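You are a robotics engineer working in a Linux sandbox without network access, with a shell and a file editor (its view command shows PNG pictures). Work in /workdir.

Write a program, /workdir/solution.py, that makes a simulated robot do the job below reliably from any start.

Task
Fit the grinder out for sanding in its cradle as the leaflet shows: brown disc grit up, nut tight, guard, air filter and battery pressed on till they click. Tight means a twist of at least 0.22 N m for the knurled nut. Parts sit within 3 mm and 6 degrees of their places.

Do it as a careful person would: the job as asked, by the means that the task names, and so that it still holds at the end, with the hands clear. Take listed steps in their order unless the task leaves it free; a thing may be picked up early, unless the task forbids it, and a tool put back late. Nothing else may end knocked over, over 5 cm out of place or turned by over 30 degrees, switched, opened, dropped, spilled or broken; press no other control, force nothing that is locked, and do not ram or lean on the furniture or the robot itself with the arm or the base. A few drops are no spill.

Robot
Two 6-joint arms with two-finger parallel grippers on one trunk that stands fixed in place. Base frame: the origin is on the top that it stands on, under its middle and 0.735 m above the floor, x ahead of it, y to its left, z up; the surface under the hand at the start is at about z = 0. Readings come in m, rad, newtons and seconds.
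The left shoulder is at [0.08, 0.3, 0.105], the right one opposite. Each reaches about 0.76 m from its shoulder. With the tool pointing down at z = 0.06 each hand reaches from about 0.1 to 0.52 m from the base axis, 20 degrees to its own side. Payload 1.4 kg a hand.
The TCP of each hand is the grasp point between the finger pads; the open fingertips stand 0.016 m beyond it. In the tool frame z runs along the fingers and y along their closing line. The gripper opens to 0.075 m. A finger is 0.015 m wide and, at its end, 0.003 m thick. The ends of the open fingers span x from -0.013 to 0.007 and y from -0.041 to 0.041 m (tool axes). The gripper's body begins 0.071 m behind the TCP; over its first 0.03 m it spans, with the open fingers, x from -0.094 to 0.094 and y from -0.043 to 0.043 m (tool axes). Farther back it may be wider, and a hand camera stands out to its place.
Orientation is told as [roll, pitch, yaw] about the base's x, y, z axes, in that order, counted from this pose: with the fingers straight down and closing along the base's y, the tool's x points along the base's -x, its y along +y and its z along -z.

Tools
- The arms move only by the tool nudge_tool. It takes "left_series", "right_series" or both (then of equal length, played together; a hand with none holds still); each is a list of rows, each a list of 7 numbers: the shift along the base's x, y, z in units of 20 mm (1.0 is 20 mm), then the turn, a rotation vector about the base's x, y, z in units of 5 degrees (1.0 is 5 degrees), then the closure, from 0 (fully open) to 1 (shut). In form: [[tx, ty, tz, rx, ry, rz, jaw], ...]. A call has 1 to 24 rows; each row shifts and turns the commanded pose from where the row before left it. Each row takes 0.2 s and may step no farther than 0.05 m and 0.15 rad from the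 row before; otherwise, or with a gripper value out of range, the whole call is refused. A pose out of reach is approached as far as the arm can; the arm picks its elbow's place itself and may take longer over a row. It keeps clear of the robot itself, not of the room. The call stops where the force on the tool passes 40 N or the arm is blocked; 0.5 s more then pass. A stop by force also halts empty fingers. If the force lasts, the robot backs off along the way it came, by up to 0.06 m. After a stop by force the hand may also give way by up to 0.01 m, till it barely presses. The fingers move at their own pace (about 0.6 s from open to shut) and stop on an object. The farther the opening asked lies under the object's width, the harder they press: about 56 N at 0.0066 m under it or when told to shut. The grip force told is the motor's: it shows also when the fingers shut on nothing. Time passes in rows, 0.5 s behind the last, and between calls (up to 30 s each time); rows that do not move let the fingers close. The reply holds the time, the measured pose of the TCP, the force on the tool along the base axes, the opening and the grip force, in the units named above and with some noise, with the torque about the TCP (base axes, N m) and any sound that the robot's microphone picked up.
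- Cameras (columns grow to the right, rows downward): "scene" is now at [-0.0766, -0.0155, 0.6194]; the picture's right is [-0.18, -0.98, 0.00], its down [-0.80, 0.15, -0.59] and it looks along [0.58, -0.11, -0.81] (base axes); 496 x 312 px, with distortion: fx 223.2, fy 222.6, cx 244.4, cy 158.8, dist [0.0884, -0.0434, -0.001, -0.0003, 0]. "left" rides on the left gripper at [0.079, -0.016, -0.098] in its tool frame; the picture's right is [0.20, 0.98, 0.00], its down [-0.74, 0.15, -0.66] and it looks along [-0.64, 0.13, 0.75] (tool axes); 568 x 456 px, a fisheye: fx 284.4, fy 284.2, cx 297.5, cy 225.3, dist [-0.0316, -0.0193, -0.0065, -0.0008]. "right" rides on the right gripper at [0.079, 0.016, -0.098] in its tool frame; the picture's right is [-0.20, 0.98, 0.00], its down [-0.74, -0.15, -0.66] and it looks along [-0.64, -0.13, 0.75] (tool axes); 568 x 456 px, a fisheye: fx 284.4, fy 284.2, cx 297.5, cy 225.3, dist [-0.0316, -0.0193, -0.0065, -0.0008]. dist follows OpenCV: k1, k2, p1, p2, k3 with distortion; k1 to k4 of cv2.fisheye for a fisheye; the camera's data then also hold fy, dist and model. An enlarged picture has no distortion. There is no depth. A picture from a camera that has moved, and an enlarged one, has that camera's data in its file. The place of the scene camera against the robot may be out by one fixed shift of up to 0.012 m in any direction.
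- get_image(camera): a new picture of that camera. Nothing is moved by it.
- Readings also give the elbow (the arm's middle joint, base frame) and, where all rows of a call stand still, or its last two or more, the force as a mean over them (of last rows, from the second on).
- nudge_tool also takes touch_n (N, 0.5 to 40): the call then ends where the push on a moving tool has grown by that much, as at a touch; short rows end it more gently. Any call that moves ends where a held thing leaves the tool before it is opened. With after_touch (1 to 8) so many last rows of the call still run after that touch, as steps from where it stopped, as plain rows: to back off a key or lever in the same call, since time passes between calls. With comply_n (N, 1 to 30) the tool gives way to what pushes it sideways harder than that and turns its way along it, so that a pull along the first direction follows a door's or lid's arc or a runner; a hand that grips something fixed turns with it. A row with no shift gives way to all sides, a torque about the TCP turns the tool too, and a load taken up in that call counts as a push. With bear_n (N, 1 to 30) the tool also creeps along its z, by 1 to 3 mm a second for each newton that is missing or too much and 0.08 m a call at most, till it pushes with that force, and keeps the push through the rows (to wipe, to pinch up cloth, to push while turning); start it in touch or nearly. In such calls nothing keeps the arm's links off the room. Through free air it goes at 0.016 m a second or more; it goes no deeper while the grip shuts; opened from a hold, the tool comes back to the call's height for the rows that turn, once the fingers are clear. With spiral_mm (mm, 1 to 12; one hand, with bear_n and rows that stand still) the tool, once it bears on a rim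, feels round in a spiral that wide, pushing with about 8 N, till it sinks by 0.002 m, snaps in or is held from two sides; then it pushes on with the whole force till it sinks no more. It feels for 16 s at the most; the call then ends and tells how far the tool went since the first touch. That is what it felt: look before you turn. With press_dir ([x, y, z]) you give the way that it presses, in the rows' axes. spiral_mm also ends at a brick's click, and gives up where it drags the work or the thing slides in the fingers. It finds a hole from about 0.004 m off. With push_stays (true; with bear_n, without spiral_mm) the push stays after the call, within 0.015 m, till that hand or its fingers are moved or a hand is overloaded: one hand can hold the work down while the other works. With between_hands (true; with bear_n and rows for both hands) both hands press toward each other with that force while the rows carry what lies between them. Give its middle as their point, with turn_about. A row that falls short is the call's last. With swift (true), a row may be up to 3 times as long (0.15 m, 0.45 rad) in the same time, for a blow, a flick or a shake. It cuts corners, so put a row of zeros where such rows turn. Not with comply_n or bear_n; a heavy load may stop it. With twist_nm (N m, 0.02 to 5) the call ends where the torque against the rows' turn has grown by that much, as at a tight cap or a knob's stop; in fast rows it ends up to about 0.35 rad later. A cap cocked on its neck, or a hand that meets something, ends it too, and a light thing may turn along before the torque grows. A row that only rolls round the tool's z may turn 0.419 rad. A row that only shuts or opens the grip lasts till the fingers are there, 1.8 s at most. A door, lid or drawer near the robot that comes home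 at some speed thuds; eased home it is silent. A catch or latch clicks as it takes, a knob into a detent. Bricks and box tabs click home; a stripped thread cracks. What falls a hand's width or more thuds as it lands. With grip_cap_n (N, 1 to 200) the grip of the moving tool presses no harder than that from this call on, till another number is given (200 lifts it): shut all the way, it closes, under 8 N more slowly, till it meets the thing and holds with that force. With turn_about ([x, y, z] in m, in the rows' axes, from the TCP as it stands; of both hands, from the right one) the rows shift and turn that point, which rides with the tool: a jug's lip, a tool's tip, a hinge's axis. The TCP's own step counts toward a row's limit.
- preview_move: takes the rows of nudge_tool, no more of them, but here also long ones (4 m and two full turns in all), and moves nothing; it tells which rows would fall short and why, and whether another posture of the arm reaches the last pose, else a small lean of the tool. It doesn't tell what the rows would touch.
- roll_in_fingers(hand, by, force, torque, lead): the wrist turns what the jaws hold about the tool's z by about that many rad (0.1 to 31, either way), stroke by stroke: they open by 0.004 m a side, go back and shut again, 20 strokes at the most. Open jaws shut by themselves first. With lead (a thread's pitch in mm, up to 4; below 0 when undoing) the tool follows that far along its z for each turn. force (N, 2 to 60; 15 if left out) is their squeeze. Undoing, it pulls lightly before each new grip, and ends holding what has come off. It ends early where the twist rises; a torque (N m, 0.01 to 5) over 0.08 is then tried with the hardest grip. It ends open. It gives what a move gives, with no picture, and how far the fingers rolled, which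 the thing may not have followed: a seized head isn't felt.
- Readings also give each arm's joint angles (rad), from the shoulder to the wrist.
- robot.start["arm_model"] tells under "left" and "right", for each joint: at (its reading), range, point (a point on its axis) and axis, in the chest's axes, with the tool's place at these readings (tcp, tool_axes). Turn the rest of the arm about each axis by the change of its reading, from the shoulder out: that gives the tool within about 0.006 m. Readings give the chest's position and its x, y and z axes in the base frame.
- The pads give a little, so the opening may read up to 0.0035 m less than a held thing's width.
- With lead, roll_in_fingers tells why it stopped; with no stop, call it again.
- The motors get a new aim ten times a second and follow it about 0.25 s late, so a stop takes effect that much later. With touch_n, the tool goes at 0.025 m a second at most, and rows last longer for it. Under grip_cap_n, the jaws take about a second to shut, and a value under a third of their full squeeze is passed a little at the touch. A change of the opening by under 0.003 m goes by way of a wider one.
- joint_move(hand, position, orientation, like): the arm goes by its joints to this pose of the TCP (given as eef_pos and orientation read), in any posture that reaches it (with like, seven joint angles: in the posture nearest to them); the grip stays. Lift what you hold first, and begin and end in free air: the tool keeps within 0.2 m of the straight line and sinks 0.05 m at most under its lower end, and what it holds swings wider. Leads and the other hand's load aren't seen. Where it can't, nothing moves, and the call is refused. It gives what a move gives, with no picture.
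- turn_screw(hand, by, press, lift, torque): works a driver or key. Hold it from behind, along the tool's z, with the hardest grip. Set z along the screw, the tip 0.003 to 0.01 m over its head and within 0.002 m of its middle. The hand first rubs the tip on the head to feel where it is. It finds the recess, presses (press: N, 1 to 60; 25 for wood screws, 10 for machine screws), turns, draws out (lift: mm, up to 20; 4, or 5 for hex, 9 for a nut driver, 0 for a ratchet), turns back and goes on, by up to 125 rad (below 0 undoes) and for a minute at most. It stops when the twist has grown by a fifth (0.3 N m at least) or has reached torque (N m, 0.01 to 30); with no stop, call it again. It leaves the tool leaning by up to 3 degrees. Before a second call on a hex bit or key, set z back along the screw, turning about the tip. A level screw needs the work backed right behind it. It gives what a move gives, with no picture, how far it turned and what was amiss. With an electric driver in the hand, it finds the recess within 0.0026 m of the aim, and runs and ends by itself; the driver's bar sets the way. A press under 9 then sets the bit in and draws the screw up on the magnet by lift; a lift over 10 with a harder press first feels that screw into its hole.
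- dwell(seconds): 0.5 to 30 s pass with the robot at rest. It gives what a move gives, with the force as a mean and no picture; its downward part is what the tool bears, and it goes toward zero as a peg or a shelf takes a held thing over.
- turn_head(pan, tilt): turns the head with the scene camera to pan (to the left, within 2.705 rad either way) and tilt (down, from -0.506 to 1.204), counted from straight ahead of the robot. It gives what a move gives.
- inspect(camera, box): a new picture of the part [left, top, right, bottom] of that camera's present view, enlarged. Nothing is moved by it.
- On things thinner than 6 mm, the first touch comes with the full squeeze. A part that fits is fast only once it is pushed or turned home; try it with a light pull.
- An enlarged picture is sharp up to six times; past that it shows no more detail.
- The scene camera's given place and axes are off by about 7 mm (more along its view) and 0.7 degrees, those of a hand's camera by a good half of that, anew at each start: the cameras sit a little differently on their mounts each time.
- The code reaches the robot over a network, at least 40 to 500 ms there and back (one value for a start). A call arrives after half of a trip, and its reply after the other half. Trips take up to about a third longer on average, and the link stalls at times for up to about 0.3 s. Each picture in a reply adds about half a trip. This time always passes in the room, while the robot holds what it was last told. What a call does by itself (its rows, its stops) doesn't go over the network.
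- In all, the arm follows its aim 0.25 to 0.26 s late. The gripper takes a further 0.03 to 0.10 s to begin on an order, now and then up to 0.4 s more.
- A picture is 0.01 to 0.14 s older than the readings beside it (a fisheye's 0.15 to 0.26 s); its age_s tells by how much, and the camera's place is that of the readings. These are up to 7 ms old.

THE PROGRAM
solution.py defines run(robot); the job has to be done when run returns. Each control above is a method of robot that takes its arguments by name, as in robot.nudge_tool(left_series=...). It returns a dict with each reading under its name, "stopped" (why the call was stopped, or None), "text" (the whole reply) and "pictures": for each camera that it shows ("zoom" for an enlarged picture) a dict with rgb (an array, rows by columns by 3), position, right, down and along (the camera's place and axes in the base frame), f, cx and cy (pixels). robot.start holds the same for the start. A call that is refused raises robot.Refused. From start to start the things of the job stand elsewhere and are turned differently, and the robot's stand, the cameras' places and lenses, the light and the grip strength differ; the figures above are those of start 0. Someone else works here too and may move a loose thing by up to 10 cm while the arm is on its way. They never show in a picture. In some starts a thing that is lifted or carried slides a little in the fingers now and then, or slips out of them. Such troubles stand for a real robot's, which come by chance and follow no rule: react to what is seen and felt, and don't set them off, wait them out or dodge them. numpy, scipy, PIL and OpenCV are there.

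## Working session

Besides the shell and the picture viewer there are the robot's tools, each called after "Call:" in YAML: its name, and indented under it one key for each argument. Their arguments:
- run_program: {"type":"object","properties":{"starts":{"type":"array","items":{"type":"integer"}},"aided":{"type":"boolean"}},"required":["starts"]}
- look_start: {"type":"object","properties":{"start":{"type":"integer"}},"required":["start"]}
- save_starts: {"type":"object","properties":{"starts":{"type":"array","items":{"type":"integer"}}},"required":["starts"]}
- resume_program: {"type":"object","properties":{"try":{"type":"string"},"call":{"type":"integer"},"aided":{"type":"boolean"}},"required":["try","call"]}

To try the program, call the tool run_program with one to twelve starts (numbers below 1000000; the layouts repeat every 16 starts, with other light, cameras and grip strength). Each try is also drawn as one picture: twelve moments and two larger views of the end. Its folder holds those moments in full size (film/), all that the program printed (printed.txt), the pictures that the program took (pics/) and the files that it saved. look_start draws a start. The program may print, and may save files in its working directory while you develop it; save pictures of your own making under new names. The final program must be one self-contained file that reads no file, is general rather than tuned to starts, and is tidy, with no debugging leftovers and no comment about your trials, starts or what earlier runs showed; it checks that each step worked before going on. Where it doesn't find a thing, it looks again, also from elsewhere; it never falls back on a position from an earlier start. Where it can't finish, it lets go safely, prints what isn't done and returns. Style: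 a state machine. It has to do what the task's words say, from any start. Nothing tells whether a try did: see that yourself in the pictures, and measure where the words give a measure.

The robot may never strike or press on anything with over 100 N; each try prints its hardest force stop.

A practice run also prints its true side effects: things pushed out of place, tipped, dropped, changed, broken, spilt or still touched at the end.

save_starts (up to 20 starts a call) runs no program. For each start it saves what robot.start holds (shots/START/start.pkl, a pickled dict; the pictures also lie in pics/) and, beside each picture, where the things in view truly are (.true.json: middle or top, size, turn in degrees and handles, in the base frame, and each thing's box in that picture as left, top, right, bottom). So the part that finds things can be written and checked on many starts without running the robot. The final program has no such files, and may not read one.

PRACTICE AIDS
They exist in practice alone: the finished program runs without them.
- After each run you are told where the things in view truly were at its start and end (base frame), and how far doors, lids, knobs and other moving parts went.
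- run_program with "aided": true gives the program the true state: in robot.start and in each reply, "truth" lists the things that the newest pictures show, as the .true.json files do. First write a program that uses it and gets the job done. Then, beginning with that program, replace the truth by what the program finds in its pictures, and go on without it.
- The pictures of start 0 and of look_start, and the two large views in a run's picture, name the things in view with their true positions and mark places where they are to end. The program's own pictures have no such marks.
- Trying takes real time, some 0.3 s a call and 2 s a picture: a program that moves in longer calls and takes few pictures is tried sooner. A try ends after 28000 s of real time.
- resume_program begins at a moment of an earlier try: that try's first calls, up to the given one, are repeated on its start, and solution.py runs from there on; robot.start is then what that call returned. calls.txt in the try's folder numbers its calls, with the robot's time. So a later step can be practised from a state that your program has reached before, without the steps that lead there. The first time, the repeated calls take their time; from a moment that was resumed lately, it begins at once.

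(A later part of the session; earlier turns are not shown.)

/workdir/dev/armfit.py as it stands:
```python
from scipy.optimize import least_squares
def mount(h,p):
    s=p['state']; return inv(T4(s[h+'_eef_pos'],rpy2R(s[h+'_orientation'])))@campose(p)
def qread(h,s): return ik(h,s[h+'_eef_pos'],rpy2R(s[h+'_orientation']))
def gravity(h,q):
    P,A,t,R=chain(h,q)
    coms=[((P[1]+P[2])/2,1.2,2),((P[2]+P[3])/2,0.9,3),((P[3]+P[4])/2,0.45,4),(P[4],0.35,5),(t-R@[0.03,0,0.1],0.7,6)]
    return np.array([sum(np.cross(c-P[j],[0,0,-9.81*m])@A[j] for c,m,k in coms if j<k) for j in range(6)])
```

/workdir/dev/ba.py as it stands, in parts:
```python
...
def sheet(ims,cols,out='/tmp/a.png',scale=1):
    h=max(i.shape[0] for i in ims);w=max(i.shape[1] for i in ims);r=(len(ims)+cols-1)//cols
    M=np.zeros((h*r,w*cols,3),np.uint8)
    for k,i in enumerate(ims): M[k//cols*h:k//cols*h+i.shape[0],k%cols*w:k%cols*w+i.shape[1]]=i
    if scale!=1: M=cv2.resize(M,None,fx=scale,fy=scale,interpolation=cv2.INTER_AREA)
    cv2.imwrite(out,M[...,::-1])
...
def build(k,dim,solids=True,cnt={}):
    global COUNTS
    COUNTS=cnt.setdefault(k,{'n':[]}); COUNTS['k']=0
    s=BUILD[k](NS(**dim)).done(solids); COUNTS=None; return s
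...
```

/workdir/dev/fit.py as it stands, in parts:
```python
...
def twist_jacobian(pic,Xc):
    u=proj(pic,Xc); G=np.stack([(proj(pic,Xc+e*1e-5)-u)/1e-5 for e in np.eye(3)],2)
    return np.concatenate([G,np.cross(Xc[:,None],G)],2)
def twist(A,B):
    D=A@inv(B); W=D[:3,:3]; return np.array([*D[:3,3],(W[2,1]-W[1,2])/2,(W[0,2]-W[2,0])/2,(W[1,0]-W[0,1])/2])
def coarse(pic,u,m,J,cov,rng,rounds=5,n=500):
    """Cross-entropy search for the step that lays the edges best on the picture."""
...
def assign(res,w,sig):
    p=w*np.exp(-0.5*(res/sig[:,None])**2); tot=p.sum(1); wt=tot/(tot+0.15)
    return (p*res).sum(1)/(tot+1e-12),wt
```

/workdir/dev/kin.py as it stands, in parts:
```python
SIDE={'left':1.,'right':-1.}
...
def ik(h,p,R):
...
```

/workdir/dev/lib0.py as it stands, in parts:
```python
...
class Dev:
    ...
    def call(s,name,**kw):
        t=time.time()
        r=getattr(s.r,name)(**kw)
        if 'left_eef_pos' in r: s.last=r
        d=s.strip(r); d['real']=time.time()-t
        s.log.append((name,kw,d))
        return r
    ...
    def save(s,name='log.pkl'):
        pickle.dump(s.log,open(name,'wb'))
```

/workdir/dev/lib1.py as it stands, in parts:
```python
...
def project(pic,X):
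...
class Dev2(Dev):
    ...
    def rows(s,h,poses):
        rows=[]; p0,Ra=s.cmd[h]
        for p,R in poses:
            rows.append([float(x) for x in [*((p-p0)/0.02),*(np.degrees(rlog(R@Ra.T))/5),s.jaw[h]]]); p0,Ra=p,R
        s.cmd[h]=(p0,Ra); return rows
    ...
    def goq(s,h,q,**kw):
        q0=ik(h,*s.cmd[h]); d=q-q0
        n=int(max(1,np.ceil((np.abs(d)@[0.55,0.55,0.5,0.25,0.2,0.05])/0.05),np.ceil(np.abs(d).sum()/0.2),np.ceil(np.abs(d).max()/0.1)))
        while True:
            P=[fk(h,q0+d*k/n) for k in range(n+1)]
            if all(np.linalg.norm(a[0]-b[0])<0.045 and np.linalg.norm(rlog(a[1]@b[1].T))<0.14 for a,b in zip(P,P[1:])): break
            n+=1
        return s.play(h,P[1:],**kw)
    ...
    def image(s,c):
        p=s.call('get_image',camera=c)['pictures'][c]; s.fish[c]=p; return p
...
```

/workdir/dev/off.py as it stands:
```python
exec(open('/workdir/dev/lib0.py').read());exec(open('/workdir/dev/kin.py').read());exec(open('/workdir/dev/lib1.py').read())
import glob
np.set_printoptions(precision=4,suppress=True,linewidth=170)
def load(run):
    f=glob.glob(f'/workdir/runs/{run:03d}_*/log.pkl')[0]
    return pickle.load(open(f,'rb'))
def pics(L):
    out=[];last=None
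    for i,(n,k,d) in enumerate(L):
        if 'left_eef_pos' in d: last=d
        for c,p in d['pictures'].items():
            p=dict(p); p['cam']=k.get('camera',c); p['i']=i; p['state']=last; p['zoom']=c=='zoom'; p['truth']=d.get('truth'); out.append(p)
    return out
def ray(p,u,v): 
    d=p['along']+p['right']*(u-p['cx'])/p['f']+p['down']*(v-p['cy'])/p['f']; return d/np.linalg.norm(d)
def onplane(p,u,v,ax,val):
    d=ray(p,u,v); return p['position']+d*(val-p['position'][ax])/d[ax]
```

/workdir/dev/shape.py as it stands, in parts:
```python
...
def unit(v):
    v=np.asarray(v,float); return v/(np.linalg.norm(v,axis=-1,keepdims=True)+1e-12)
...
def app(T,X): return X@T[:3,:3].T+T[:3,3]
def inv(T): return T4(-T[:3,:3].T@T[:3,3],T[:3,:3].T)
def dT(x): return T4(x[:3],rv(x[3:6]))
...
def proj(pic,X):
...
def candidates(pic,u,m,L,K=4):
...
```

View /tmp/a.png

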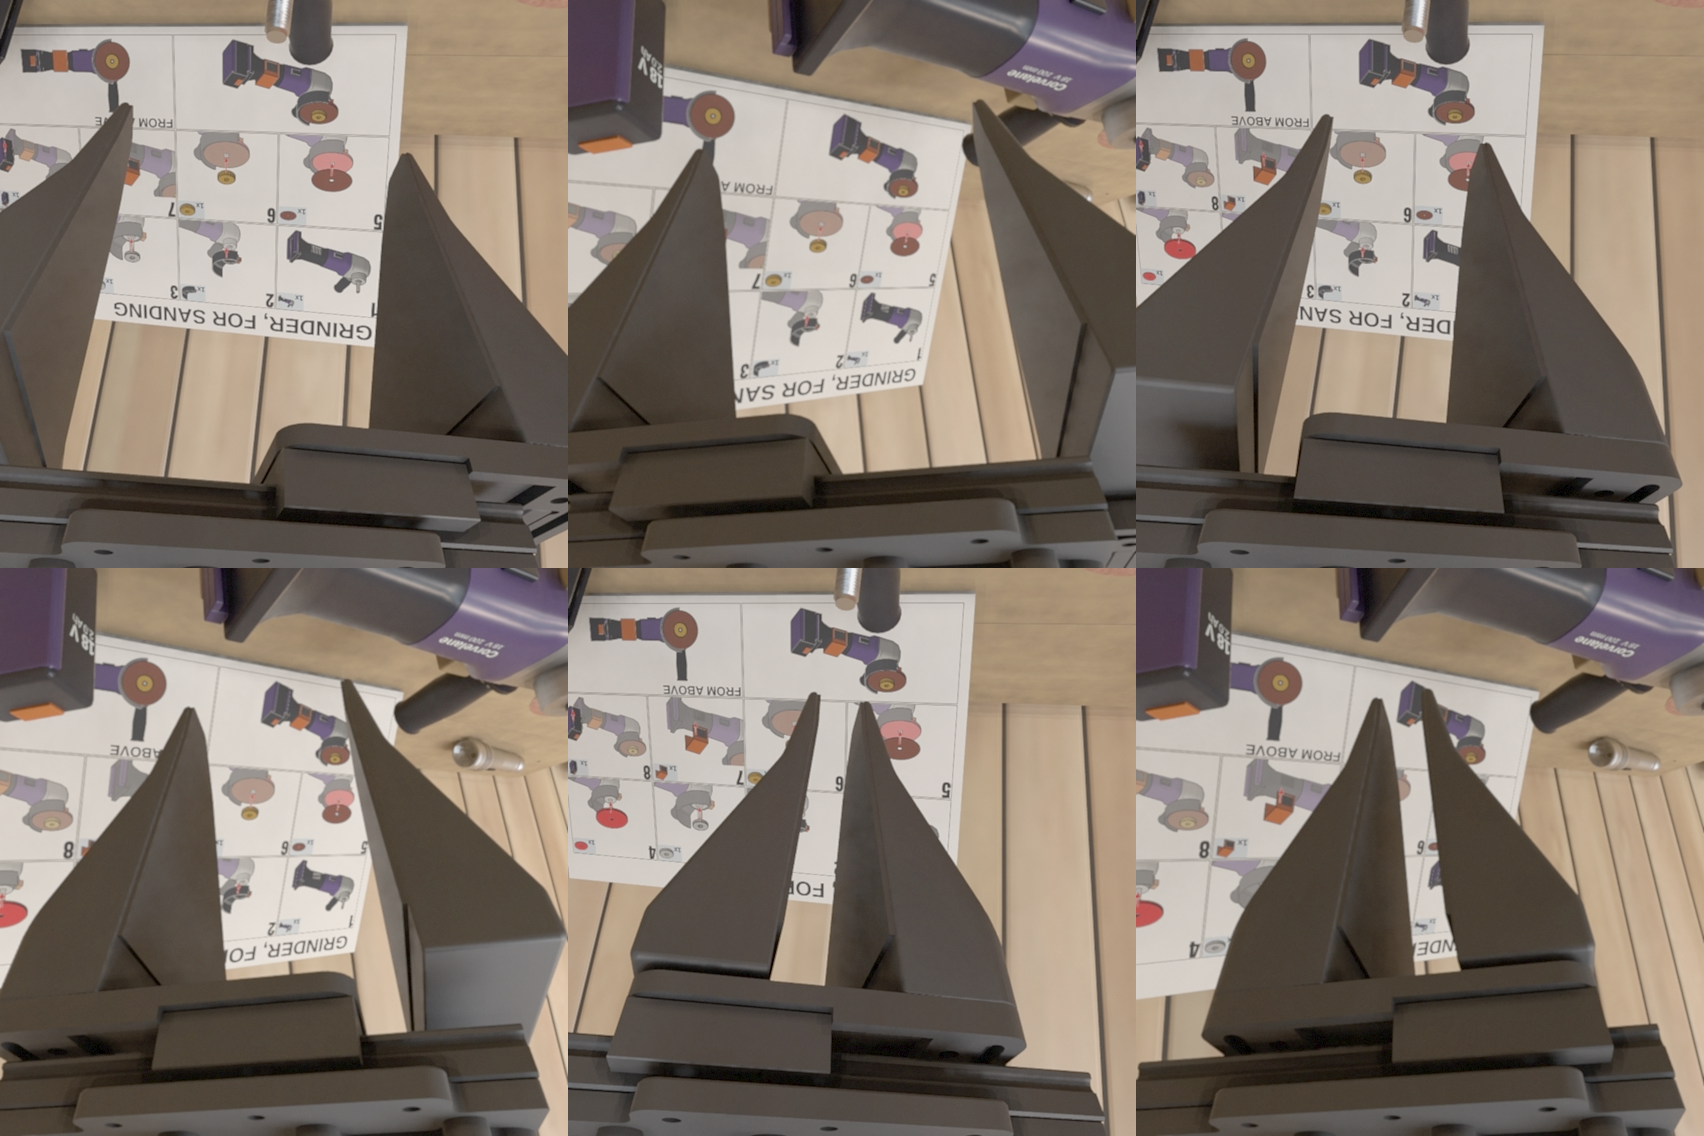

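```bash
cd /workdir && cat > dev/fingerfit.py <<'E'
exec(open('/workdir/dev/ba.py').read());exec(open('/workdir/dev/armfit.py').read())
FD=dict(x0=5.,x1=5.,x2=5.,t0=2.5,t1=6.,z1=-3.,t2=26.,z2=-46.,t3=29.,z3=-57.,b0=-7.,b1=-16.,bz1=0.,b2=-50.,y0=0.,yb=0.,zt=16.,zi=-52.)
def fedges(d,gap):
    d=NS(**d); E=[]
    xf=lambda z: d.x0+(d.x2-d.x0)*(d.zt-z)/62
    for sy in(-1,1):
        f=lambda x,y,z: np.array([x,sy*(y+gap/2),z])
        for A,B,n,tag in((f(xf(d.zt-2),d.y0,d.zt-2),f(xf(-40),d.y0,-40),14,'in'),(f(xf(d.zt),d.t0,d.zt),f(xf(d.z1),d.t1,d.z1),8,'o'),(f(xf(d.z1),d.t1,d.z1),f(xf(d.z2),d.t2,d.z2),16,'o'),(f(xf(d.z2),d.t2,d.z2),f(xf(d.z3),d.t3,d.z3),5,'o'),
                     (f(d.b0,d.y0,d.zt),f(d.b1,d.y0,0),6,'back'),(f(d.b1,d.y0,0),f(d.b2,d.yb,-48),12,'back'),(f(xf(d.zt),d.y0,d.zt),f(d.b0,d.y0,d.zt),5,'back'),(f(xf(d.zt),d.y0+.5,d.zt),f(xf(d.zt),d.t0-.5,d.zt),3,'o')):
            t=((np.arange(n)+.5)/n)[:,None]
            for P in A+t*(B-A): E.append((P,unit(B-A),sy,tag))
    return np.array([e[0] for e in E])*1e-3,np.array([e[1] for e in E]),np.array([e[2] for e in E]),np.array([e[3] for e in E])
groups=[]
for s in range(16):
    st=pickle.load(open(f'/workdir/shots/{s}/start.pkl','rb'))
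    for h in SIDE:
        p=dict(st['pictures'][h]); p['state']=st; p['gap']=st[h+'_finger_gap']*1000; groups.append(dict(M0=mount(h,p),pics=[p],x=np.zeros(6)))
P=pics(load(5))
for h in SIDE:
    Z=[p for p in P if p['cam']==h and p['i']>=80 and p['i']<=93]
    for p in Z: p['gap']=p['state'][h+'_finger_gap']*1000
    groups.append(dict(M0=mount(h,Z[0]),pics=Z,x=np.zeros(6)))
def geom(p,M,d):
    X,T,sy,tag=fedges(d,p['gap']); Mi=inv(M); Xc=app(Mi,X); u=proj(p,Xc); t=unit(proj(p,app(Mi,X+T*1e-4))-u); m=np.stack([-t[:,1],t[:,0]],1)
    seen=sy*(sy*p['gap']/2000-M[1,3])
    ok=np.where(tag=='back',seen>0.008,True)&(u>4).all(1)&(u[:,0]<p['rgb'].shape[1]-4)&(u[:,1]<p['rgb'].shape[0]-4)
    ok&=(Xc[:,1]/Xc[:,2]<0.44)|((sy*np.sign(M[1,3])>0)&(tag=='o'))
    return u,m,ok,Xc
free=[k for k in FD if k not in('x1','zi','zt','z3')]; FD0=dict(FD)
for g in groups:
    U=[];
    p=g['pics'][-1]; u,m,ok,Xc=geom(p,g['M0'],FD)
    x=coarse(p,u[ok],m[ok],twist_jacobian(p,Xc[ok]),np.diag([.003**2,.003**2,.006**2]+[.008**2]*3),rng); g['M']=g['M0']@inv(dT(x))
for rp in(6,4,3,2,2,1.5,1.5,1,1):
    n=len(free); nx=n+6*len(groups); rows=[]
    for j,g in enumerate(groups):
        for p in g['pics']:
            u,m,ok,Xc=geom(p,g['M'],FD)
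            J=[((geom(p,g['M'],{**FD,k:FD[k]+.01})[0]-u)*m).sum(1)/.01 for k in free]
            J=np.hstack([np.array(J).T,-np.einsum('na,nai->ni',m,twist_jacobian(p,Xc))])[ok]
            off,w=candidates(p,u[ok],m[ok],int(rp*2+2)); rows.append((np.r_[np.arange(n),n+6*j+np.arange(6)],J,off,w,g))
    x=np.zeros(nx)
    for it in range(6):
        H=np.zeros((nx,nx));b=np.zeros(nx)
        H[range(n),range(n)]+=1/9; b[:n]+=(np.array([FD0[k]-FD[k] for k in free])-x[:n])/9
        for j,g in enumerate(groups):
            c=n+6*j+np.arange(6); sd=np.array([.003,.003,.005,.007,.007,.007]); H[c,c]+=1/sd**2; b[c]+=(twist(inv(g['M'])@g['M0'],np.eye(4))-x[c])/sd**2
        q=[]
        for c,J,off,w,g in rows:
            sig=np.full(len(J),max(0.7,rp*.7**it)); r,wt=assign(off-(J@x[c])[:,None],w,sig); W=wt/(2*sig)**2; H[np.ix_(c,c)]+=J.T@(J*W[:,None]); b[c]+=J.T@(W*r); q.append(wt.mean())
        x+=np.linalg.solve(H,b)
    for k,v in zip(free,x): FD[k]+=v
    for j,g in enumerate(groups): g['M']=g['M']@dT(x[n+6*j:][:6])
    print(rp,np.mean(q).round(3),{k:round(FD[k],1) for k in free})
print(np.round(q,2)); C=np.linalg.inv(H); print(np.sqrt(np.diag(C))[:n].round(2))
E=np.array([twist(inv(g['M0'])@g['M'],np.eye(4))*1000 for g in groups]); print(E.round(1)); print(E.mean(0),E.std(0)); print(np.sqrt(np.diag(C))[-6:]*1000,np.sqrt(np.diag(C))[n:n+6]*1000)
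ims=[]
for g,p in [(groups[-1],p) for p in groups[-1]['pics'] if p['zoom']]+[(groups[-2],p) for p in groups[-2]['pics'] if p['zoom']][:2]+[(groups[0],groups[0]['pics'][0])]:
    im=np.clip((p['rgb']/255.)**0.6*255,0,255).astype(np.uint8); u,m,ok,_=geom(p,g['M'],FD)
    for a in u[ok]: cv2.circle(im,tuple((a*16).astype(int)),20,(0,255,0),-1,cv2.LINE_AA,4)
    ims.append(im)
sheet(ims,3)
E
python3 dev/fingerfit.py
```

```text
6 0.733 {'x0': np.float64(5.1), 'x2': np.float64(9.5), 't0': np.float64(3.1), 't1': np.float64(7.1), 'z1': np.float64(-10.9), 't2': np.float64(20.9), 'z2': np.float64(-53.1), 't3': np.float64(20.9), 'b0': np.float64(-6.4), 'b1': np.float64(-19.8), 'bz1': np.float64(0.0), 'b2': np.float64(-55.6), 'y0': np.float64(0.7), 'yb': np.float64(1.8)}
4 0.715 {'x0': np.float64(5.2), 'x2': np.float64(8.5), 't0': np.float64(3.2), 't1': np.float64(7.2), 'z1': np.float64(-13.2), 't2': np.float64(21.3), 'z2': np.float64(-51.9), 't3': np.float64(22.7), 'b0': np.float64(-6.1), 'b1': np.float64(-19.9), 'bz1': np.float64(0.0), 'b2': np.float64(-57.0), 'y0': np.float64(0.7), 'yb': np.float64(2.2)}
3 0.722 {'x0': np.float64(5.1), 'x2': np.float64(8.7), 't0': np.float64(3.2), 't1': np.float64(7.2), 'z1': np.float64(-13.2), 't2': np.float64(20.2), 'z2': np.float64(-49.7), 't3': np.float64(22.9), 'b0': np.float64(-6.0), 'b1': np.float64(-19.7), 'bz1': np.float64(0.0), 'b2': np.float64(-57.1), 'y0': np.float64(0.7), 'yb': np.float64(2.3)}
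2 0.732 {'x0': np.float64(5.2), 'x2': np.float64(8.6), 't0': np.float64(3.2), 't1': np.float64(7.2), 'z1': np.float64(-13.1), 't2': np.float64(19.9), 'z2': np.float64(-48.7), 't3': np.float64(22.9), 'b0': np.float64(-5.9), 'b1': np.float64(-19.6), 'bz1': np.float64(0.0), 'b2': np.float64(-57.3), 'y0': np.float64(0.6), 'yb': np.float64(2.3)}
2 0.733 {'x0': np.float64(5.1), 'x2': np.float64(8.6), 't0': np.float64(3.2), 't1': np.float64(7.2), 'z1': np.float64(-13.2), 't2': np.float64(19.7), 'z2': np.float64(-48.0), 't3': np.float64(22.9), 'b0': np.float64(-5.9), 'b1': np.float64(-19.7), 'bz1': np.float64(0.0), 'b2': np.float64(-57.1), 'y0': np.float64(0.6), 'yb': np.float64(2.3)}
1.5 0.735 {'x0': np.float64(5.2), 'x2': np.float64(8.6), 't0': np.float64(3.2), 't1': np.float64(7.2), 'z1': np.float64(-13.1), 't2': np.float64(19.7), 'z2': np.float64(-47.7), 't3': np.float64(23.0), 'b0': np.float64(-5.8), 'b1': np.float64(-19.6), 'bz1': np.float64(0.0), 'b2': np.float64(-57.2), 'y0': np.float64(0.6), 'yb': np.float64(2.3)}
1.5 0.735 {'x0': np.float64(5.2), 'x2': np.float64(8.5), 't0': np.float64(3.2), 't1': np.float64(7.2), 'z1': np.float64(-13.1), 't2': np.float64(19.7), 'z2': np.float64(-47.6), 't3': np.float64(23.0), 'b0': np.float64(-5.8), 'b1': np.float64(-19.6), 'bz1': np.float64(0.0), 'b2': np.float64(-57.2), 'y0': np.float64(0.6), 'yb': np.float64(2.3)}
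1 0.735 {'x0': np.float64(5.2), 'x2': np.float64(8.4), 't0': np.float64(3.1), 't1': np.float64(7.2), 'z1': np.float64(-13.0), 't2': np.float64(19.8), 'z2': np.float64(-47.5), 't3': np.float64(23.2), 'b0': np.float64(-5.8), 'b1': np.float64(-19.6), 'bz1': np.float64(0.0), 'b2': np.float64(-57.5), 'y0': np.float64(0.6), 'yb': np.float64(2.3)}
1 0.733 {'x0': np.float64(5.2), 'x2': np.float64(8.4), 't0': np.float64(3.1), 't1': np.float64(7.2), 'z1': np.float64(-12.9), 't2': np.float64(19.9), 'z2': np.float64(-47.5), 't3': np.float64(23.2), 'b0': np.float64(-5.8), 'b1': np.float64(-19.6), 'bz1': np.float64(0.0), 'b2': np.float64(-57.6), 'y0': np.float64(0.6), 'yb': np.float64(2.3)}
[0.81 0.77 0.76 0.73 0.78 0.7  0.78 0.7  0.78 0.71 0.79 0.73 0.8  0.72 0.78 0.73 0.8  0.72 0.78 0.72 0.77 0.74 0.77 0.73 0.78 0.71 0.77 0.73 0.79 0.75 0.78 0.75 0.74
 0.71 0.7  0.67 0.68 0.57 0.72 0.69 0.72 0.71 0.64 0.58]
[0.57 0.56 0.08 0.1  0.33 0.99 2.73 0.16 0.65 0.6  3.   0.96 0.04 0.17]
[[  0.3  -1.6   9.8   1.4  -0.8   1.3]
 [ -1.3  -1.9   3.7   2.8   2.8   3.3]
 [  4.8  -0.2  -4.9   6.    1.5  -7.6]
 [ -1.2   0.3   1.2  -7.4   2.8   2.3]
 [ -1.8   2.1 -12.9  -0.2  -1.5   0.1]
 [  0.2  -2.5   2.2  -0.9   7.3   6.8]
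 [ -0.5   0.5  -6.7  -1.3  -0.3   5.1]
 [ -2.2   1.5  -5.9  -1.7   6.4   5.1]
 [  2.8  -2.8  -2.2  -0.7   3.2  -1.4]
 [ -0.2   0.4  -2.3  -2.3   5.3   3.1]
 [  1.4  -1.9  -0.3   7.6  -1.   -2. ]
 [  3.6  -0.8   5.6  -4.7   8.7   1.2]
 [ -2.3  -3.7   9.4  -2.3  -2.5  -3.1]
 [  1.9   4.7  -8.   -0.3   6.8  -1.5]
 [  0.3  -0.8  -4.    4.2  -4.2  -1.6]
 [ -1.3   2.1  -2.7   4.3   4.6   6.2]
 [ -0.9  -0.2  -9.7   7.2  -5.9  -6.2]
 [  2.2  -1.7  -9.2   4.1   9.7   7.7]
 [  0.1   2.9   5.3   0.1  -1.4  -7. ]
 [ -0.1  -2.1  -0.2   0.    3.7   3.8]
 [  0.8   0.4   0.6  -1.1  -1.   -3.8]
 [ -3.2   0.4  -1.1   3.3   3.   10.1]
 [ -2.1   3.   -2.1  -1.   -5.7  -1.1]
 [  2.8   1.1  -5.2  -1.8   9.    5.9]
 [  3.2   0.4   1.6  -2.5   0.2  -4.2]
 [  1.    2.4   0.8   2.1   7.3   6. ]
 [  1.2   3.4   1.9   0.9   1.2  -5.4]
 [  1.2  -2.1   4.4  -5.9   6.7   4.9]
 [ -0.5  -2.2  -6.    3.7  -2.2  -2.7]
 [  0.7   1.2   3.8   0.6   6.4   3.7]
 [  1.2   0.6  -1.2  -0.   -0.6  -0. ]
 [  1.1  -1.7  -1.6   5.    5.4   2.7]
 [  4.1   0.8   1.1   3.   -6.3  -4.2]
 [  0.6   2.8  -0.5   6.6   8.9   0.6]]
[ 0.5231  0.1332 -1.0453  0.8524  2.2878  0.8212] [1.8905 2.0089 5.1095 3.5603 4.5577 4.4897]
[0.2215 0.4608 0.4285 2.0852 1.4919 1.0104] [0.633  0.5585 0.5274 3.7385 4.6246 2.539 ]
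```

View /tmp/a.png

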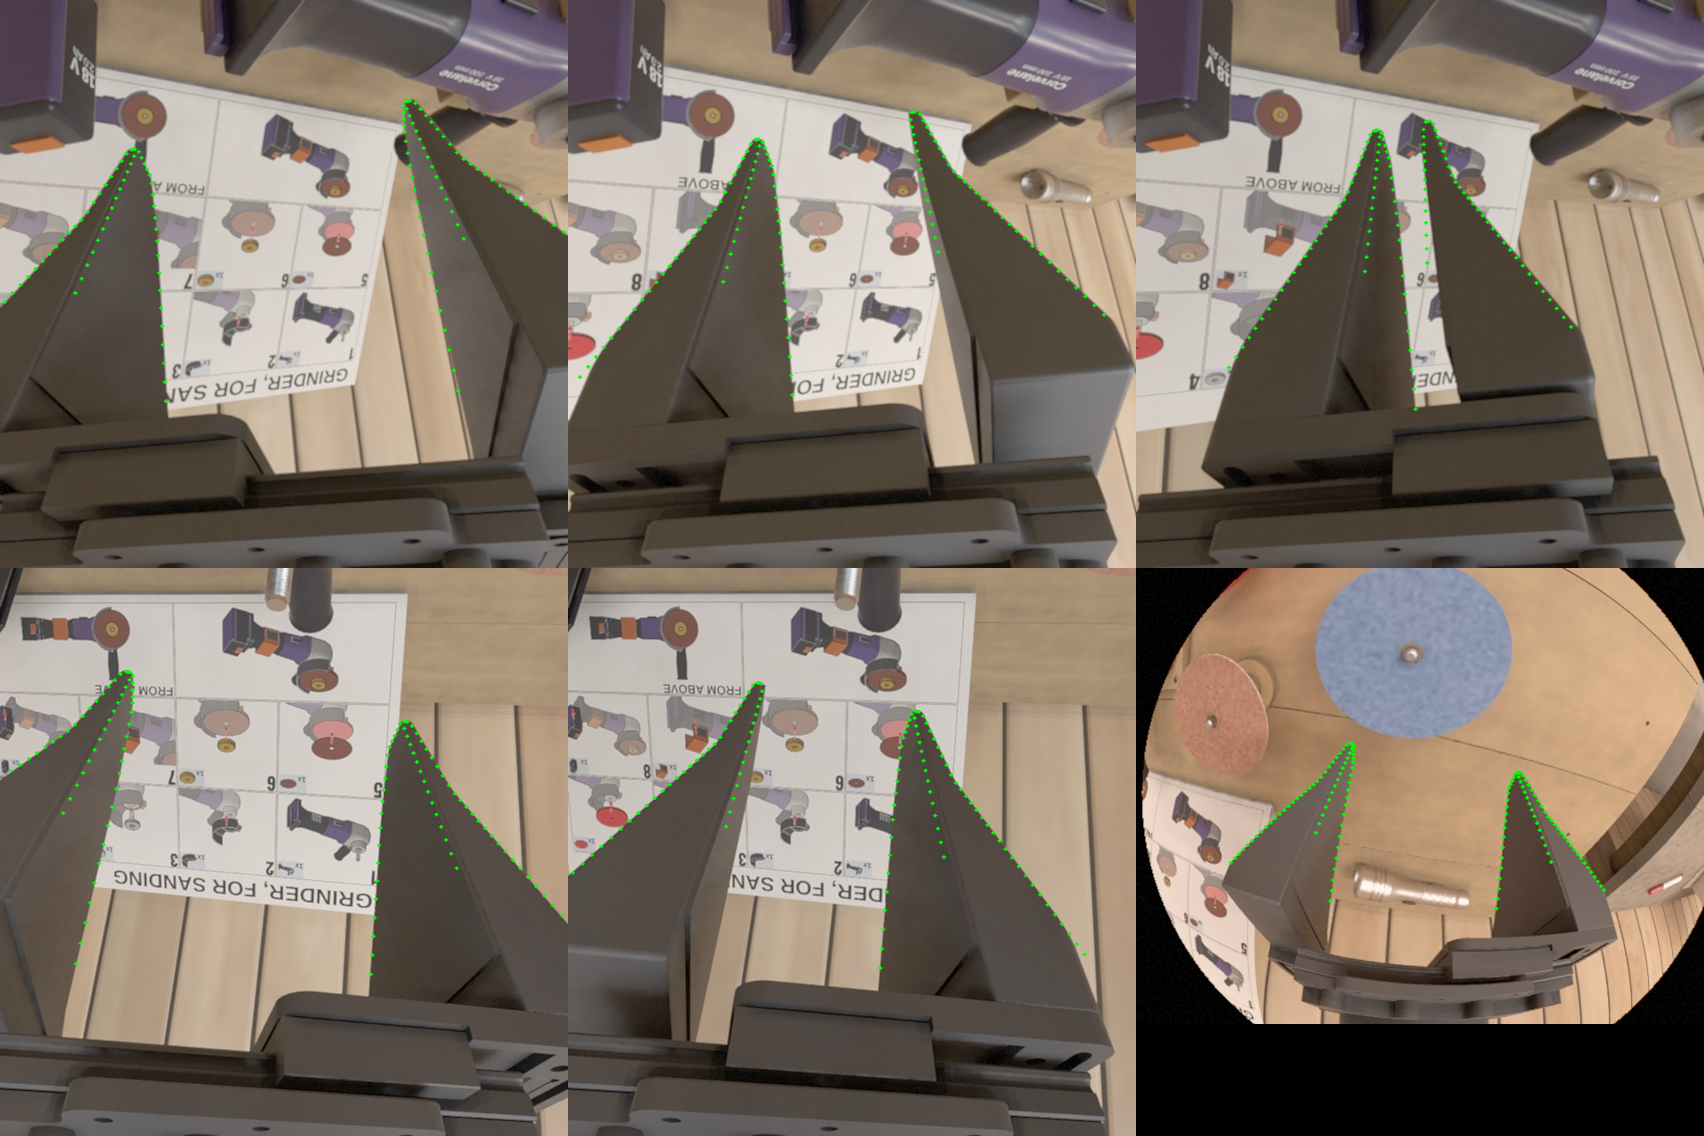

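```bash
cd /workdir && python3 - <<'E'
import pickle,json,numpy as np
st4,st6,dim=pickle.load(open('dev/st46.pkl','rb'))
json.dump({k:round(float(v),2) for k,v in dim.items()},open('dev/dim.json','w'))
print({k:round(float(v),1) for k,v in dim.items()})
for s in (0,3,14):
    t=json.load(open(f'shots/{s}/pics/000_scene.true.json')) if __import__('os').path.exists(f'shots/{s}/pics/000_scene.true.json') else None
    if t is None: print(__import__('os').listdir(f'shots/{s}')); break
    for x in (t if isinstance(t,list) else t.get('things',t)): 
        if s==0 or 'leaf' in x['name']: print(x)
exec(open('/workdir/dev/off.py').read())
for r in (4,6):
    L=load(r)
    for n,k,d in L:
        if n=='inspect' and k['camera']!='scene':
            p=d['pictures']['zoom']; print(r,k['box'],round(p['f']),round(p['cx']),round(p['cy']),p['rgb'].shape,round(p['rgb'].mean()))
E
```

```text
{'sp_r': 4.5, 'sp_top': 163.4, 'sp_tr': 4.8, 'col_r': 8.8, 'col_z': 121.5, 'neck_r': 22.0, 'neck_z': 121.7, 'neck_z0': 98.6, 'neck_e': 1.9, 's0x': 40.2, 's0a': 33.1, 's0lo': 33.0, 's0hi': 104.9, 's0r': 16.3, 's1x': 115.4, 's1a': 28.3, 's1lo': 46.8, 's1hi': 102.0, 's1r': 22.7, 'b_a': 24.4, 'b_lo': 49.6, 'b_hi': 98.7, 'b_r': 16.0, 'f_x0': 205.6, 'f_x1': 215.1, 'f_a': 28.8, 'f_lo': 28.3, 'f_hi': 111.4, 'f_r': 1.4, 'r_x1': 223.5, 'r_xm': 220.4, 'r_out': 29.0, 'r_mid': 20.4, 'r_in': 14.6, 'r_lo': 33.3, 'r_hi': 103.5, 'v_x0': 136.8, 'v_p': 5.5, 'v_w': 2.6, 'v_lo': 60.0, 'v_hi': 84.0, 'v_y': 24.2, 'sw_x0': 70.4, 'sw_x1': 94.7, 'sw_y': 32.9, 'sw_lo': 67.9, 'sw_hi': 80.7, 'h_r': 14.4, 'h_z': 73.6, 'h_x': 2.1, 'h_end': 134.0, 'pl_x0': -59.4, 'pl_x1': 235.5, 'pl_a': 60.0, 'pl_z': 13.3, 'w_r': 0.3, 'p1_x0': 30.8, 'p1_x1': 56.2, 'p1_out': 49.6, 'p1_in': 34.8, 'p1_z': 83.9, 'p2_x0': 196.9, 'p2_x1': 218.3, 'p2_out':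 45.5, 'p2_in': 30.5, 'p2_z': 78.9, 'e_x0': -47.4, 'e_x1': -32.3, 'e_a': 29.1, 'e_z': 79.3, 'bl_x0': -33.2, 'bl_x1': 11.8, 'bl_a': 33.9, 'bl_z': 38.3, 'sc_x0': -47.4, 'sc_x1': 100.8, 'sc_y': 48.1, 'sc_r': 3.6, 'sc_z': 15.1, 'g_ri': 23.0, 'g_ro': 27.7, 'g_h': 14.7, 'g_R': 58.0, 'g_Ri': 56.0, 'g_z0': 13.6, 'g_zf': 13.7, 'g_top': 53.3, 'g_span': 89.8, 'g_lx0': 27.3, 'g_lx1': 35.9, 'g_la': 7.9, 'g_lz0': 0.8, 'g_lz1': 14.4, 'g_ch': 53.0, 'fl_r': 18.9, 'fl_h': 7.3, 'fl_hole': 4.8, 'fl_e': 0.3, 'nut_r': 19.3, 'nut_h': 13.1, 'nut_hole': 4.9, 'nut_e': 2.6, 'pad_r': 49.7, 'pad_h': 18.0, 'pad_rim': 11.5, 'pad_hole': 5.0, 'pad_hub': 17.0, 'pad_e': 0.8, 'd_r': 50.3, 'd_hole': 4.1, 'fi_a': 20.9, 'fi_b': 28.4, 'fi_h': 44.1, 'fi_t': 3.8, 'fi_tt': 3.7, 'fi_e': 1.3, 'ba_x0': -16.6, 'ba_x1': 27.5, 'ba_a': 31.3, 'ba_h': 98.6, 'ba_e': 4.8, 'ba_px': 19.6, 't_x0': -25.0, 't_x1': -21.1, 't_a': 20.3, 't_lo': 5.4, 't_hi': 74.6, 't_s': 14.1, 'bt_x0': -12.7, 'bt_x1': 1.1, 'bt_a': 12.9, 'bt_z': 101.3, 'g_z1': 17.4, 'g_Rb': 54.2, 'nut_t': 18.0, 'nut_c': 2.6, 'nut_k': 19.6, 'st_r': 14.8, 'st_R': 26.1, 'st_h': 7.6, 'peg_r': 3.9, 'peg_t': 3.5, 'peg_z': 65.9, 'pad_hub2': 18.8, 'pad_hz': 4.7}
{'name': 'steel flange', 'centre': [0.204, 0.011, 0.004], 'size': [0.038, 0.038, 0.008], 'yaw': 80.0, 'tilt': 0, 'foot_top_z': [0.0, 0.008], 'box': [212, 199, 225, 212]}
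{'name': 'red backing pad', 'centre': [0.28, 0.14, 0.069], 'size': [0.1, 0.1, 0.018], 'yaw': -90.0, 'tilt': 0, 'foot_top_z': [0.06, 0.078], 'box': [148, 164, 185, 195]}
{'name': 'brown sanding disc', 'centre': [0.42, 0.14, 0.061], 'size': [0.1, 0.1, 0.001], 'yaw': -90.0, 'tilt': 0, 'foot_top_z': [0.06, 0.061], 'box': [152, 132, 184, 156]}
{'name': 'black guard', 'centre': [0.282, -0.467, 0.027], 'size': [0.095, 0.118, 0.054], 'yaw': 73.0, 'tilt': 0, 'foot_top_z': [0.0, 0.054]}
{'name': 'knurled nut', 'centre': [0.416, 0.071, 0.007], 'size': [0.04, 0.04, 0.014], 'yaw': -121.0, 'tilt': 0, 'foot_top_z': [0.0, 0.014], 'box': [188, 146, 200, 157]}
{'name': 'orange air filter', 'centre': [0.123, -0.175, 0.022], 'size': [0.042, 0.057, 0.044], 'yaw': 45.0, 'tilt': 0, 'foot_top_z': [0.0, 0.044], 'box': [276, 203, 301, 233]}
{'name': 'battery pack', 'centre': [0.272, -0.17, 0.05], 'size': [0.052, 0.062, 0.1], 'yaw': -176.0, 'tilt': 0, 'foot_top_z': [0.0, 0.1], 'box': [261, 152, 288, 184]}
{'name': 'blue sanding disc', 'centre': [0.36, 0.27, 0.061], 'size': [0.1, 0.1, 0.001], 'yaw': -90.0, 'tilt': 0, 'foot_top_z': [0.06, 0.061], 'box': [105, 151, 141, 180]}
{'name': 'cordless grinder', 'centre': [0.411, -0.106, 0.096], 'size': [0.254, 0.167, 0.136], 'yaw': -90.0, 'tilt': 0, 'foot_top_z': [0.028, 0.164], 'box': [206, 116, 290, 160]}
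{'name': 'torch', 'centre': [0.67, 0.34, 0.022], 'size': [0.167, 0.044, 0.044], 'yaw': -102.0, 'tilt': 0, 'foot_top_z': [0.0, 0.044], 'handles': [[0.674, 0.363, 0.018]], 'box': [124, 103, 141, 114]}
{'name': 'leaflet', 'centre': [0.66, -0.058, 0.133], 'size': [0.42, 0.193, 0.265], 'yaw': -89.0, 'tilt': 0, 'foot_top_z': [0.0, 0.265], 'box': [145, 20, 277, 126]}
{'name': 'lid', 'centre': [0.67, -0.57, 0.153], 'size': [0.066, 0.066, 0.046], 'yaw': -80.0, 'tilt': 0, 'foot_top_z': [0.13, 0.176]}
{'name': 'penetrating oil can', 'centre': [0.67, -0.57, 0.081], 'size': [0.066, 0.066, 0.162], 'yaw': -80.0, 'tilt': 0, 'foot_top_z': [0.0, 0.162], 'box': [329, 65, 347, 91]}
{'name': 'leaflet', 'centre': [0.666, 0.095, 0.133], 'size': [0.42, 0.193, 0.265], 'yaw': -91.0, 'tilt': 0, 'foot_top_z': [0.0, 0.265], 'box': [136, 39, 256, 128]}
4 [215, 0, 392, 163] 610 263 704 (568, 568, 3) 131
4 [223, 0, 403, 178] 562 233 662 (568, 568, 3) 132
4 [218, 2, 395, 179] 582 254 664 (568, 568, 3) 131
4 [204, 3, 423, 222] 477 235 573 (568, 568, 3) 121
4 [236, 44, 367, 175] 941 267 736 (568, 568, 3) 121
4 [235, 20, 359, 144] 881 286 828 (568, 568, 3) 134
4 [216, 0, 389, 173] 590 267 678 (568, 568, 3) 87
4 [200, 14, 375, 189] 629 318 649 (568, 568, 3) 109
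4 [202, 7, 379, 184] 602 308 656 (568, 568, 3) 107
4 [201, 5, 378, 182] 594 311 659 (568, 568, 3) 98
4 [156, 0, 439, 234] 349 284 504 (568, 568, 3) 123
4 [196, 0, 395, 187] 549 291 642 (568, 568, 3) 109
4 [191, 9, 386, 204] 558 313 610 (568, 568, 3) 121
4 [179, 1, 376, 198] 513 347 617 (568, 568, 3) 115
4 [190, 0, 385, 194] 529 316 626 (568, 568, 3) 111
4 [197, 7, 375, 184] 596 322 655 (568, 568, 3) 103
4 [199, 6, 383, 190] 580 305 640 (568, 568, 3) 113
4 [200, 2, 380, 182] 575 309 656 (568, 568, 3) 101
6 [195, 22, 353, 179] 702 368 684 (568, 568, 3) 128
6 [113, 74, 221, 182] 884 814 688 (568, 568, 3) 122
6 [14, 203, 152, 341] 248 531 36 (568, 568, 3) 120
6 [254, 92, 335, 173] 1718 304 888 (568, 568, 3) 102
6 [245, 98, 341, 194] 1490 310 733 (568, 568, 3) 97
6 [220, 44, 362, 186] 874 310 690 (568, 568, 3) 57
6 [243, 105, 367, 229] 1187 248 552 (568, 568, 3) 59
6 [217, 57, 361, 201] 905 318 645 (568, 568, 3) 71
6 [168, 2, 393, 226] 462 336 567 (568, 568, 3) 85
6 [152, 2, 380, 229] 436 377 562 (568, 568, 3) 93
6 [224, 51, 349, 175] 1007 333 748 (568, 568, 3) 88
6 [345, 102, 484, 241] 800 -135 490 (568, 568, 3) 93
6 [215, 31, 365, 181] 787 312 692 (568, 568, 3) 96
6 [268, 100, 400, 232] 1075 123 541 (568, 568, 3) 124
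```

```bash
cd /workdir && python3 - <<'E'
exec(open('/workdir/dev/ba.py').read())
out={}
ims=[]
for s in range(16):
    st=pickle.load(open(f'/workdir/shots/{s}/start.pkl','rb')); p=st['pictures']['scene']
    tr=json.load(open(f'shots/{s}/pics/000_scene.true.json')); tr=tr if isinstance(tr,list) else tr['things']
    I=np.log(p['rgb'].astype(float)+8)
    g=np.array([[x,y,0] for x in np.arange(.1,.55,.02) for y in np.arange(-.3,.3,.02)]); u=project(p,g).round().astype(int); u=u[(u>=0).all(1)&(u[:,0]<496)&(u[:,1]<312)]
    wood=np.median(I[u[:,1],u[:,0]],0); row=f'{s} wood {np.exp(wood).round()} '
    for t in tr:
        if 'box' not in t: continue
        if t['name']=='leaflet': print(s,t['centre'],t['yaw'],t['size'],[ (x['centre'][:2]) for x in tr if x['name'].startswith('batt')])
        l,tp,r,b=t['box']; A=I[tp:b+1,l:r+1].reshape(-1,3)-wood
        C=np.stack([A[:,0]-A[:,1],A[:,2]-A[:,1],A.mean(1)],1); d=np.hypot(C[:,0],C[:,1]); k=d>np.percentile(d,70)
        out.setdefault(t['name'],[]).append(np.median(C[k],0))
    print(row); ims.append(p['rgb'])
for k,v in out.items(): v=np.array(v); print(k,np.median(v,0).round(2),v.min(0).round(2),v.max(0).round(2))
sheet(ims,4,scale=0.9)
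E
```

```text
0 [0.66, -0.058, 0.133] -89.0 [0.42, 0.193, 0.265] [[0.272, -0.17]]
0 wood [150. 111.  79.] 
1 [0.631, 0.068, 0.133] -94.0 [0.42, 0.193, 0.265] [[0.512, -0.333]]
1 wood [135. 104.  75.] 
2 [0.636, 0.059, 0.133] -85.0 [0.42, 0.193, 0.265] [[0.512, -0.233]]
2 wood [128.  97.  68.] 
3 [0.666, 0.095, 0.133] -91.0 [0.42, 0.193, 0.265] [[0.427, -0.332]]
3 wood [145. 114.  81.] 
4 [0.625, 0.035, 0.133] -95.0 [0.42, 0.193, 0.265] [[0.418, -0.188]]
4 wood [111.  87.  63.] 
5 [0.631, -0.026, 0.133] -91.0 [0.42, 0.193, 0.265] [[0.409, -0.198]]Traceback (most recent call last):
  File "<stdin>", line 14, in <module>
    return _quantile_unchecked(
        a, q, axis, out, overwrite_input, method, keepdims, weights)
    return _ureduce(a,
                    func=_quantile_ureduce_func,
    ...<5 lines>...
                    overwrite_input=overwrite_input,
                    method=method)
    r = func(a, **kwargs)
    result = _quantile(arr,
                       quantiles=q,
    ...<2 lines>...
                       out=out,
                       weights=wgt)
    slices_having_nans = np.isnan(arr[-1, ...])
                                  ~~~^^^^^^^^^
IndexError: index -1 is out of bounds for axis 0 with size 0
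```

View /tmp/a.png

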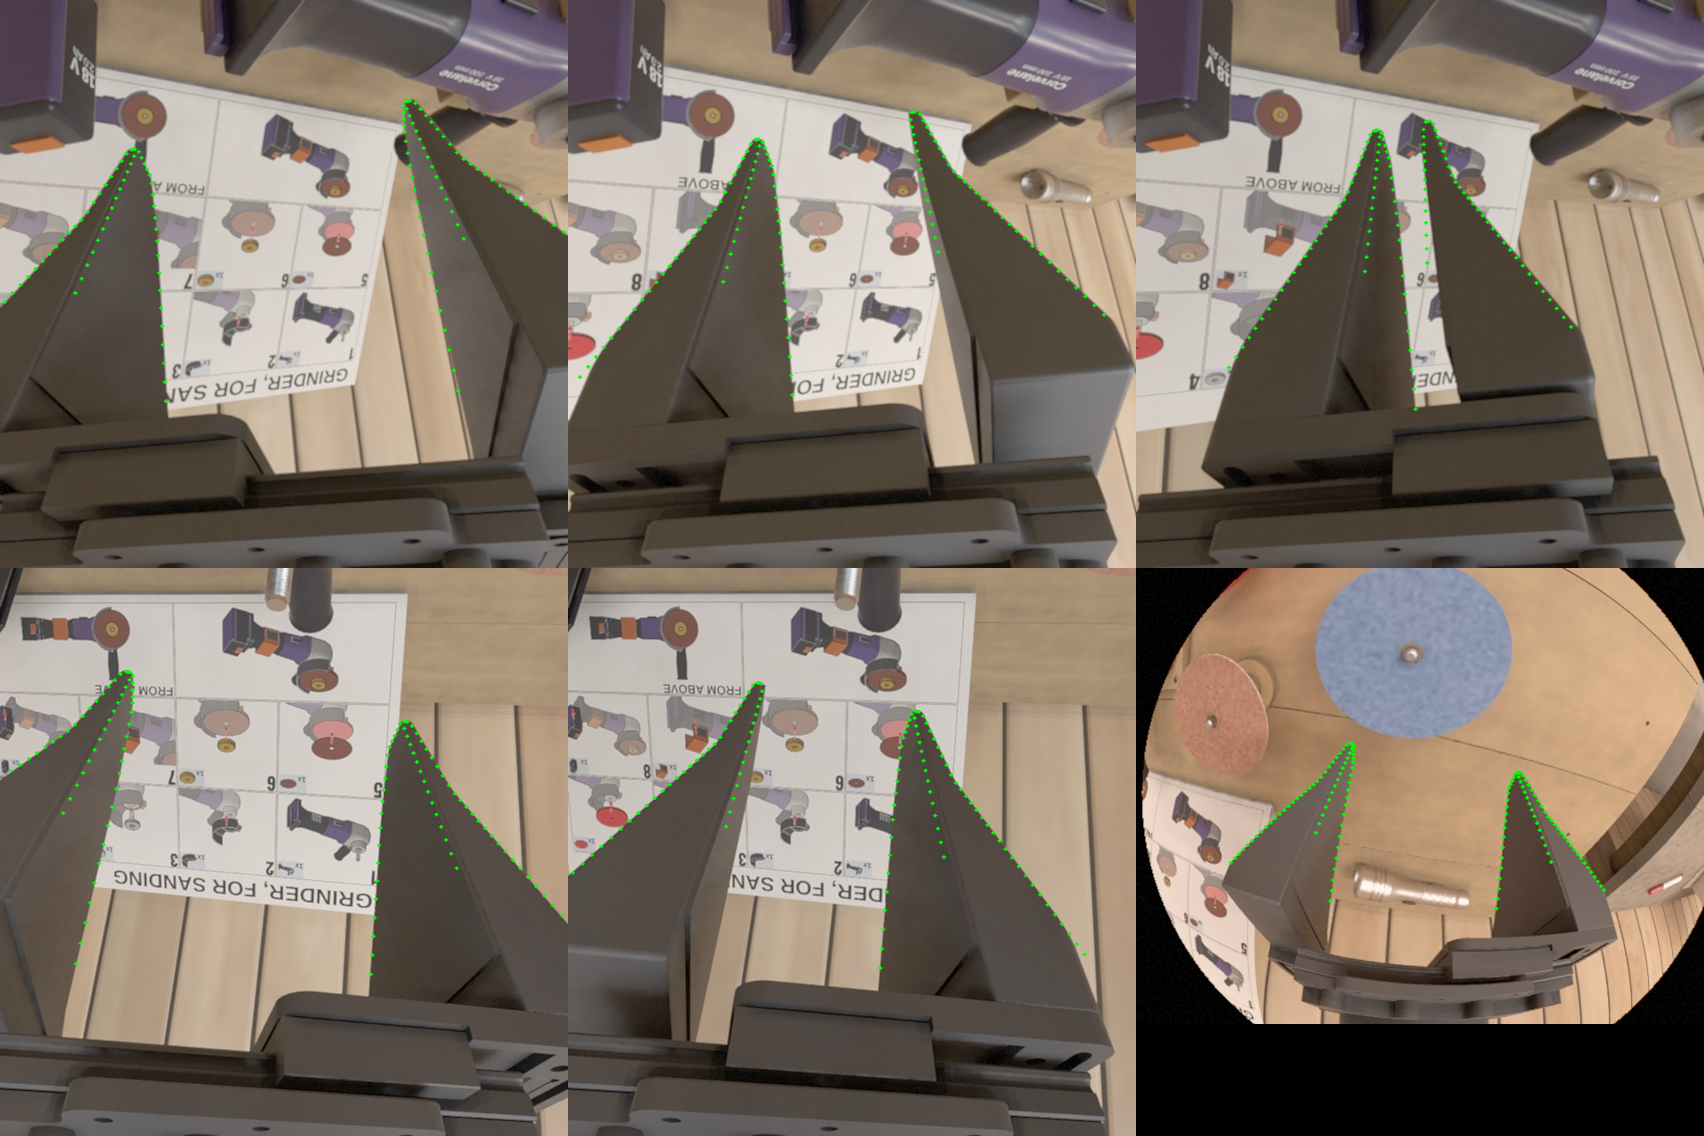

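```bash
cd /workdir && cat > dev/e5.py <<'E'
def run(robot):
    D=Dev2(robot)
    try:
        home=np.array([-0.5,-0.1,1.1,1.2,np.pi/2,0.])
        for h in SIDE:
            q=ik(h,*D.cmd[h]); up=home.copy(); up[0]=q[0]; D.goq(h,up); D.goq(h,home)
        D.call('turn_head',pan=0,tilt=0.95); D.image('scene')
        for v in (72,180):
            for u in (0,158,316):
                D.call('inspect',camera='scene',box=[u,v,u+180,v+113])
    finally:
        D.save()
E
cat dev/lib0.py dev/kin.py dev/lib1.py dev/e5.py > solution.py
```

```text
(no output)
```

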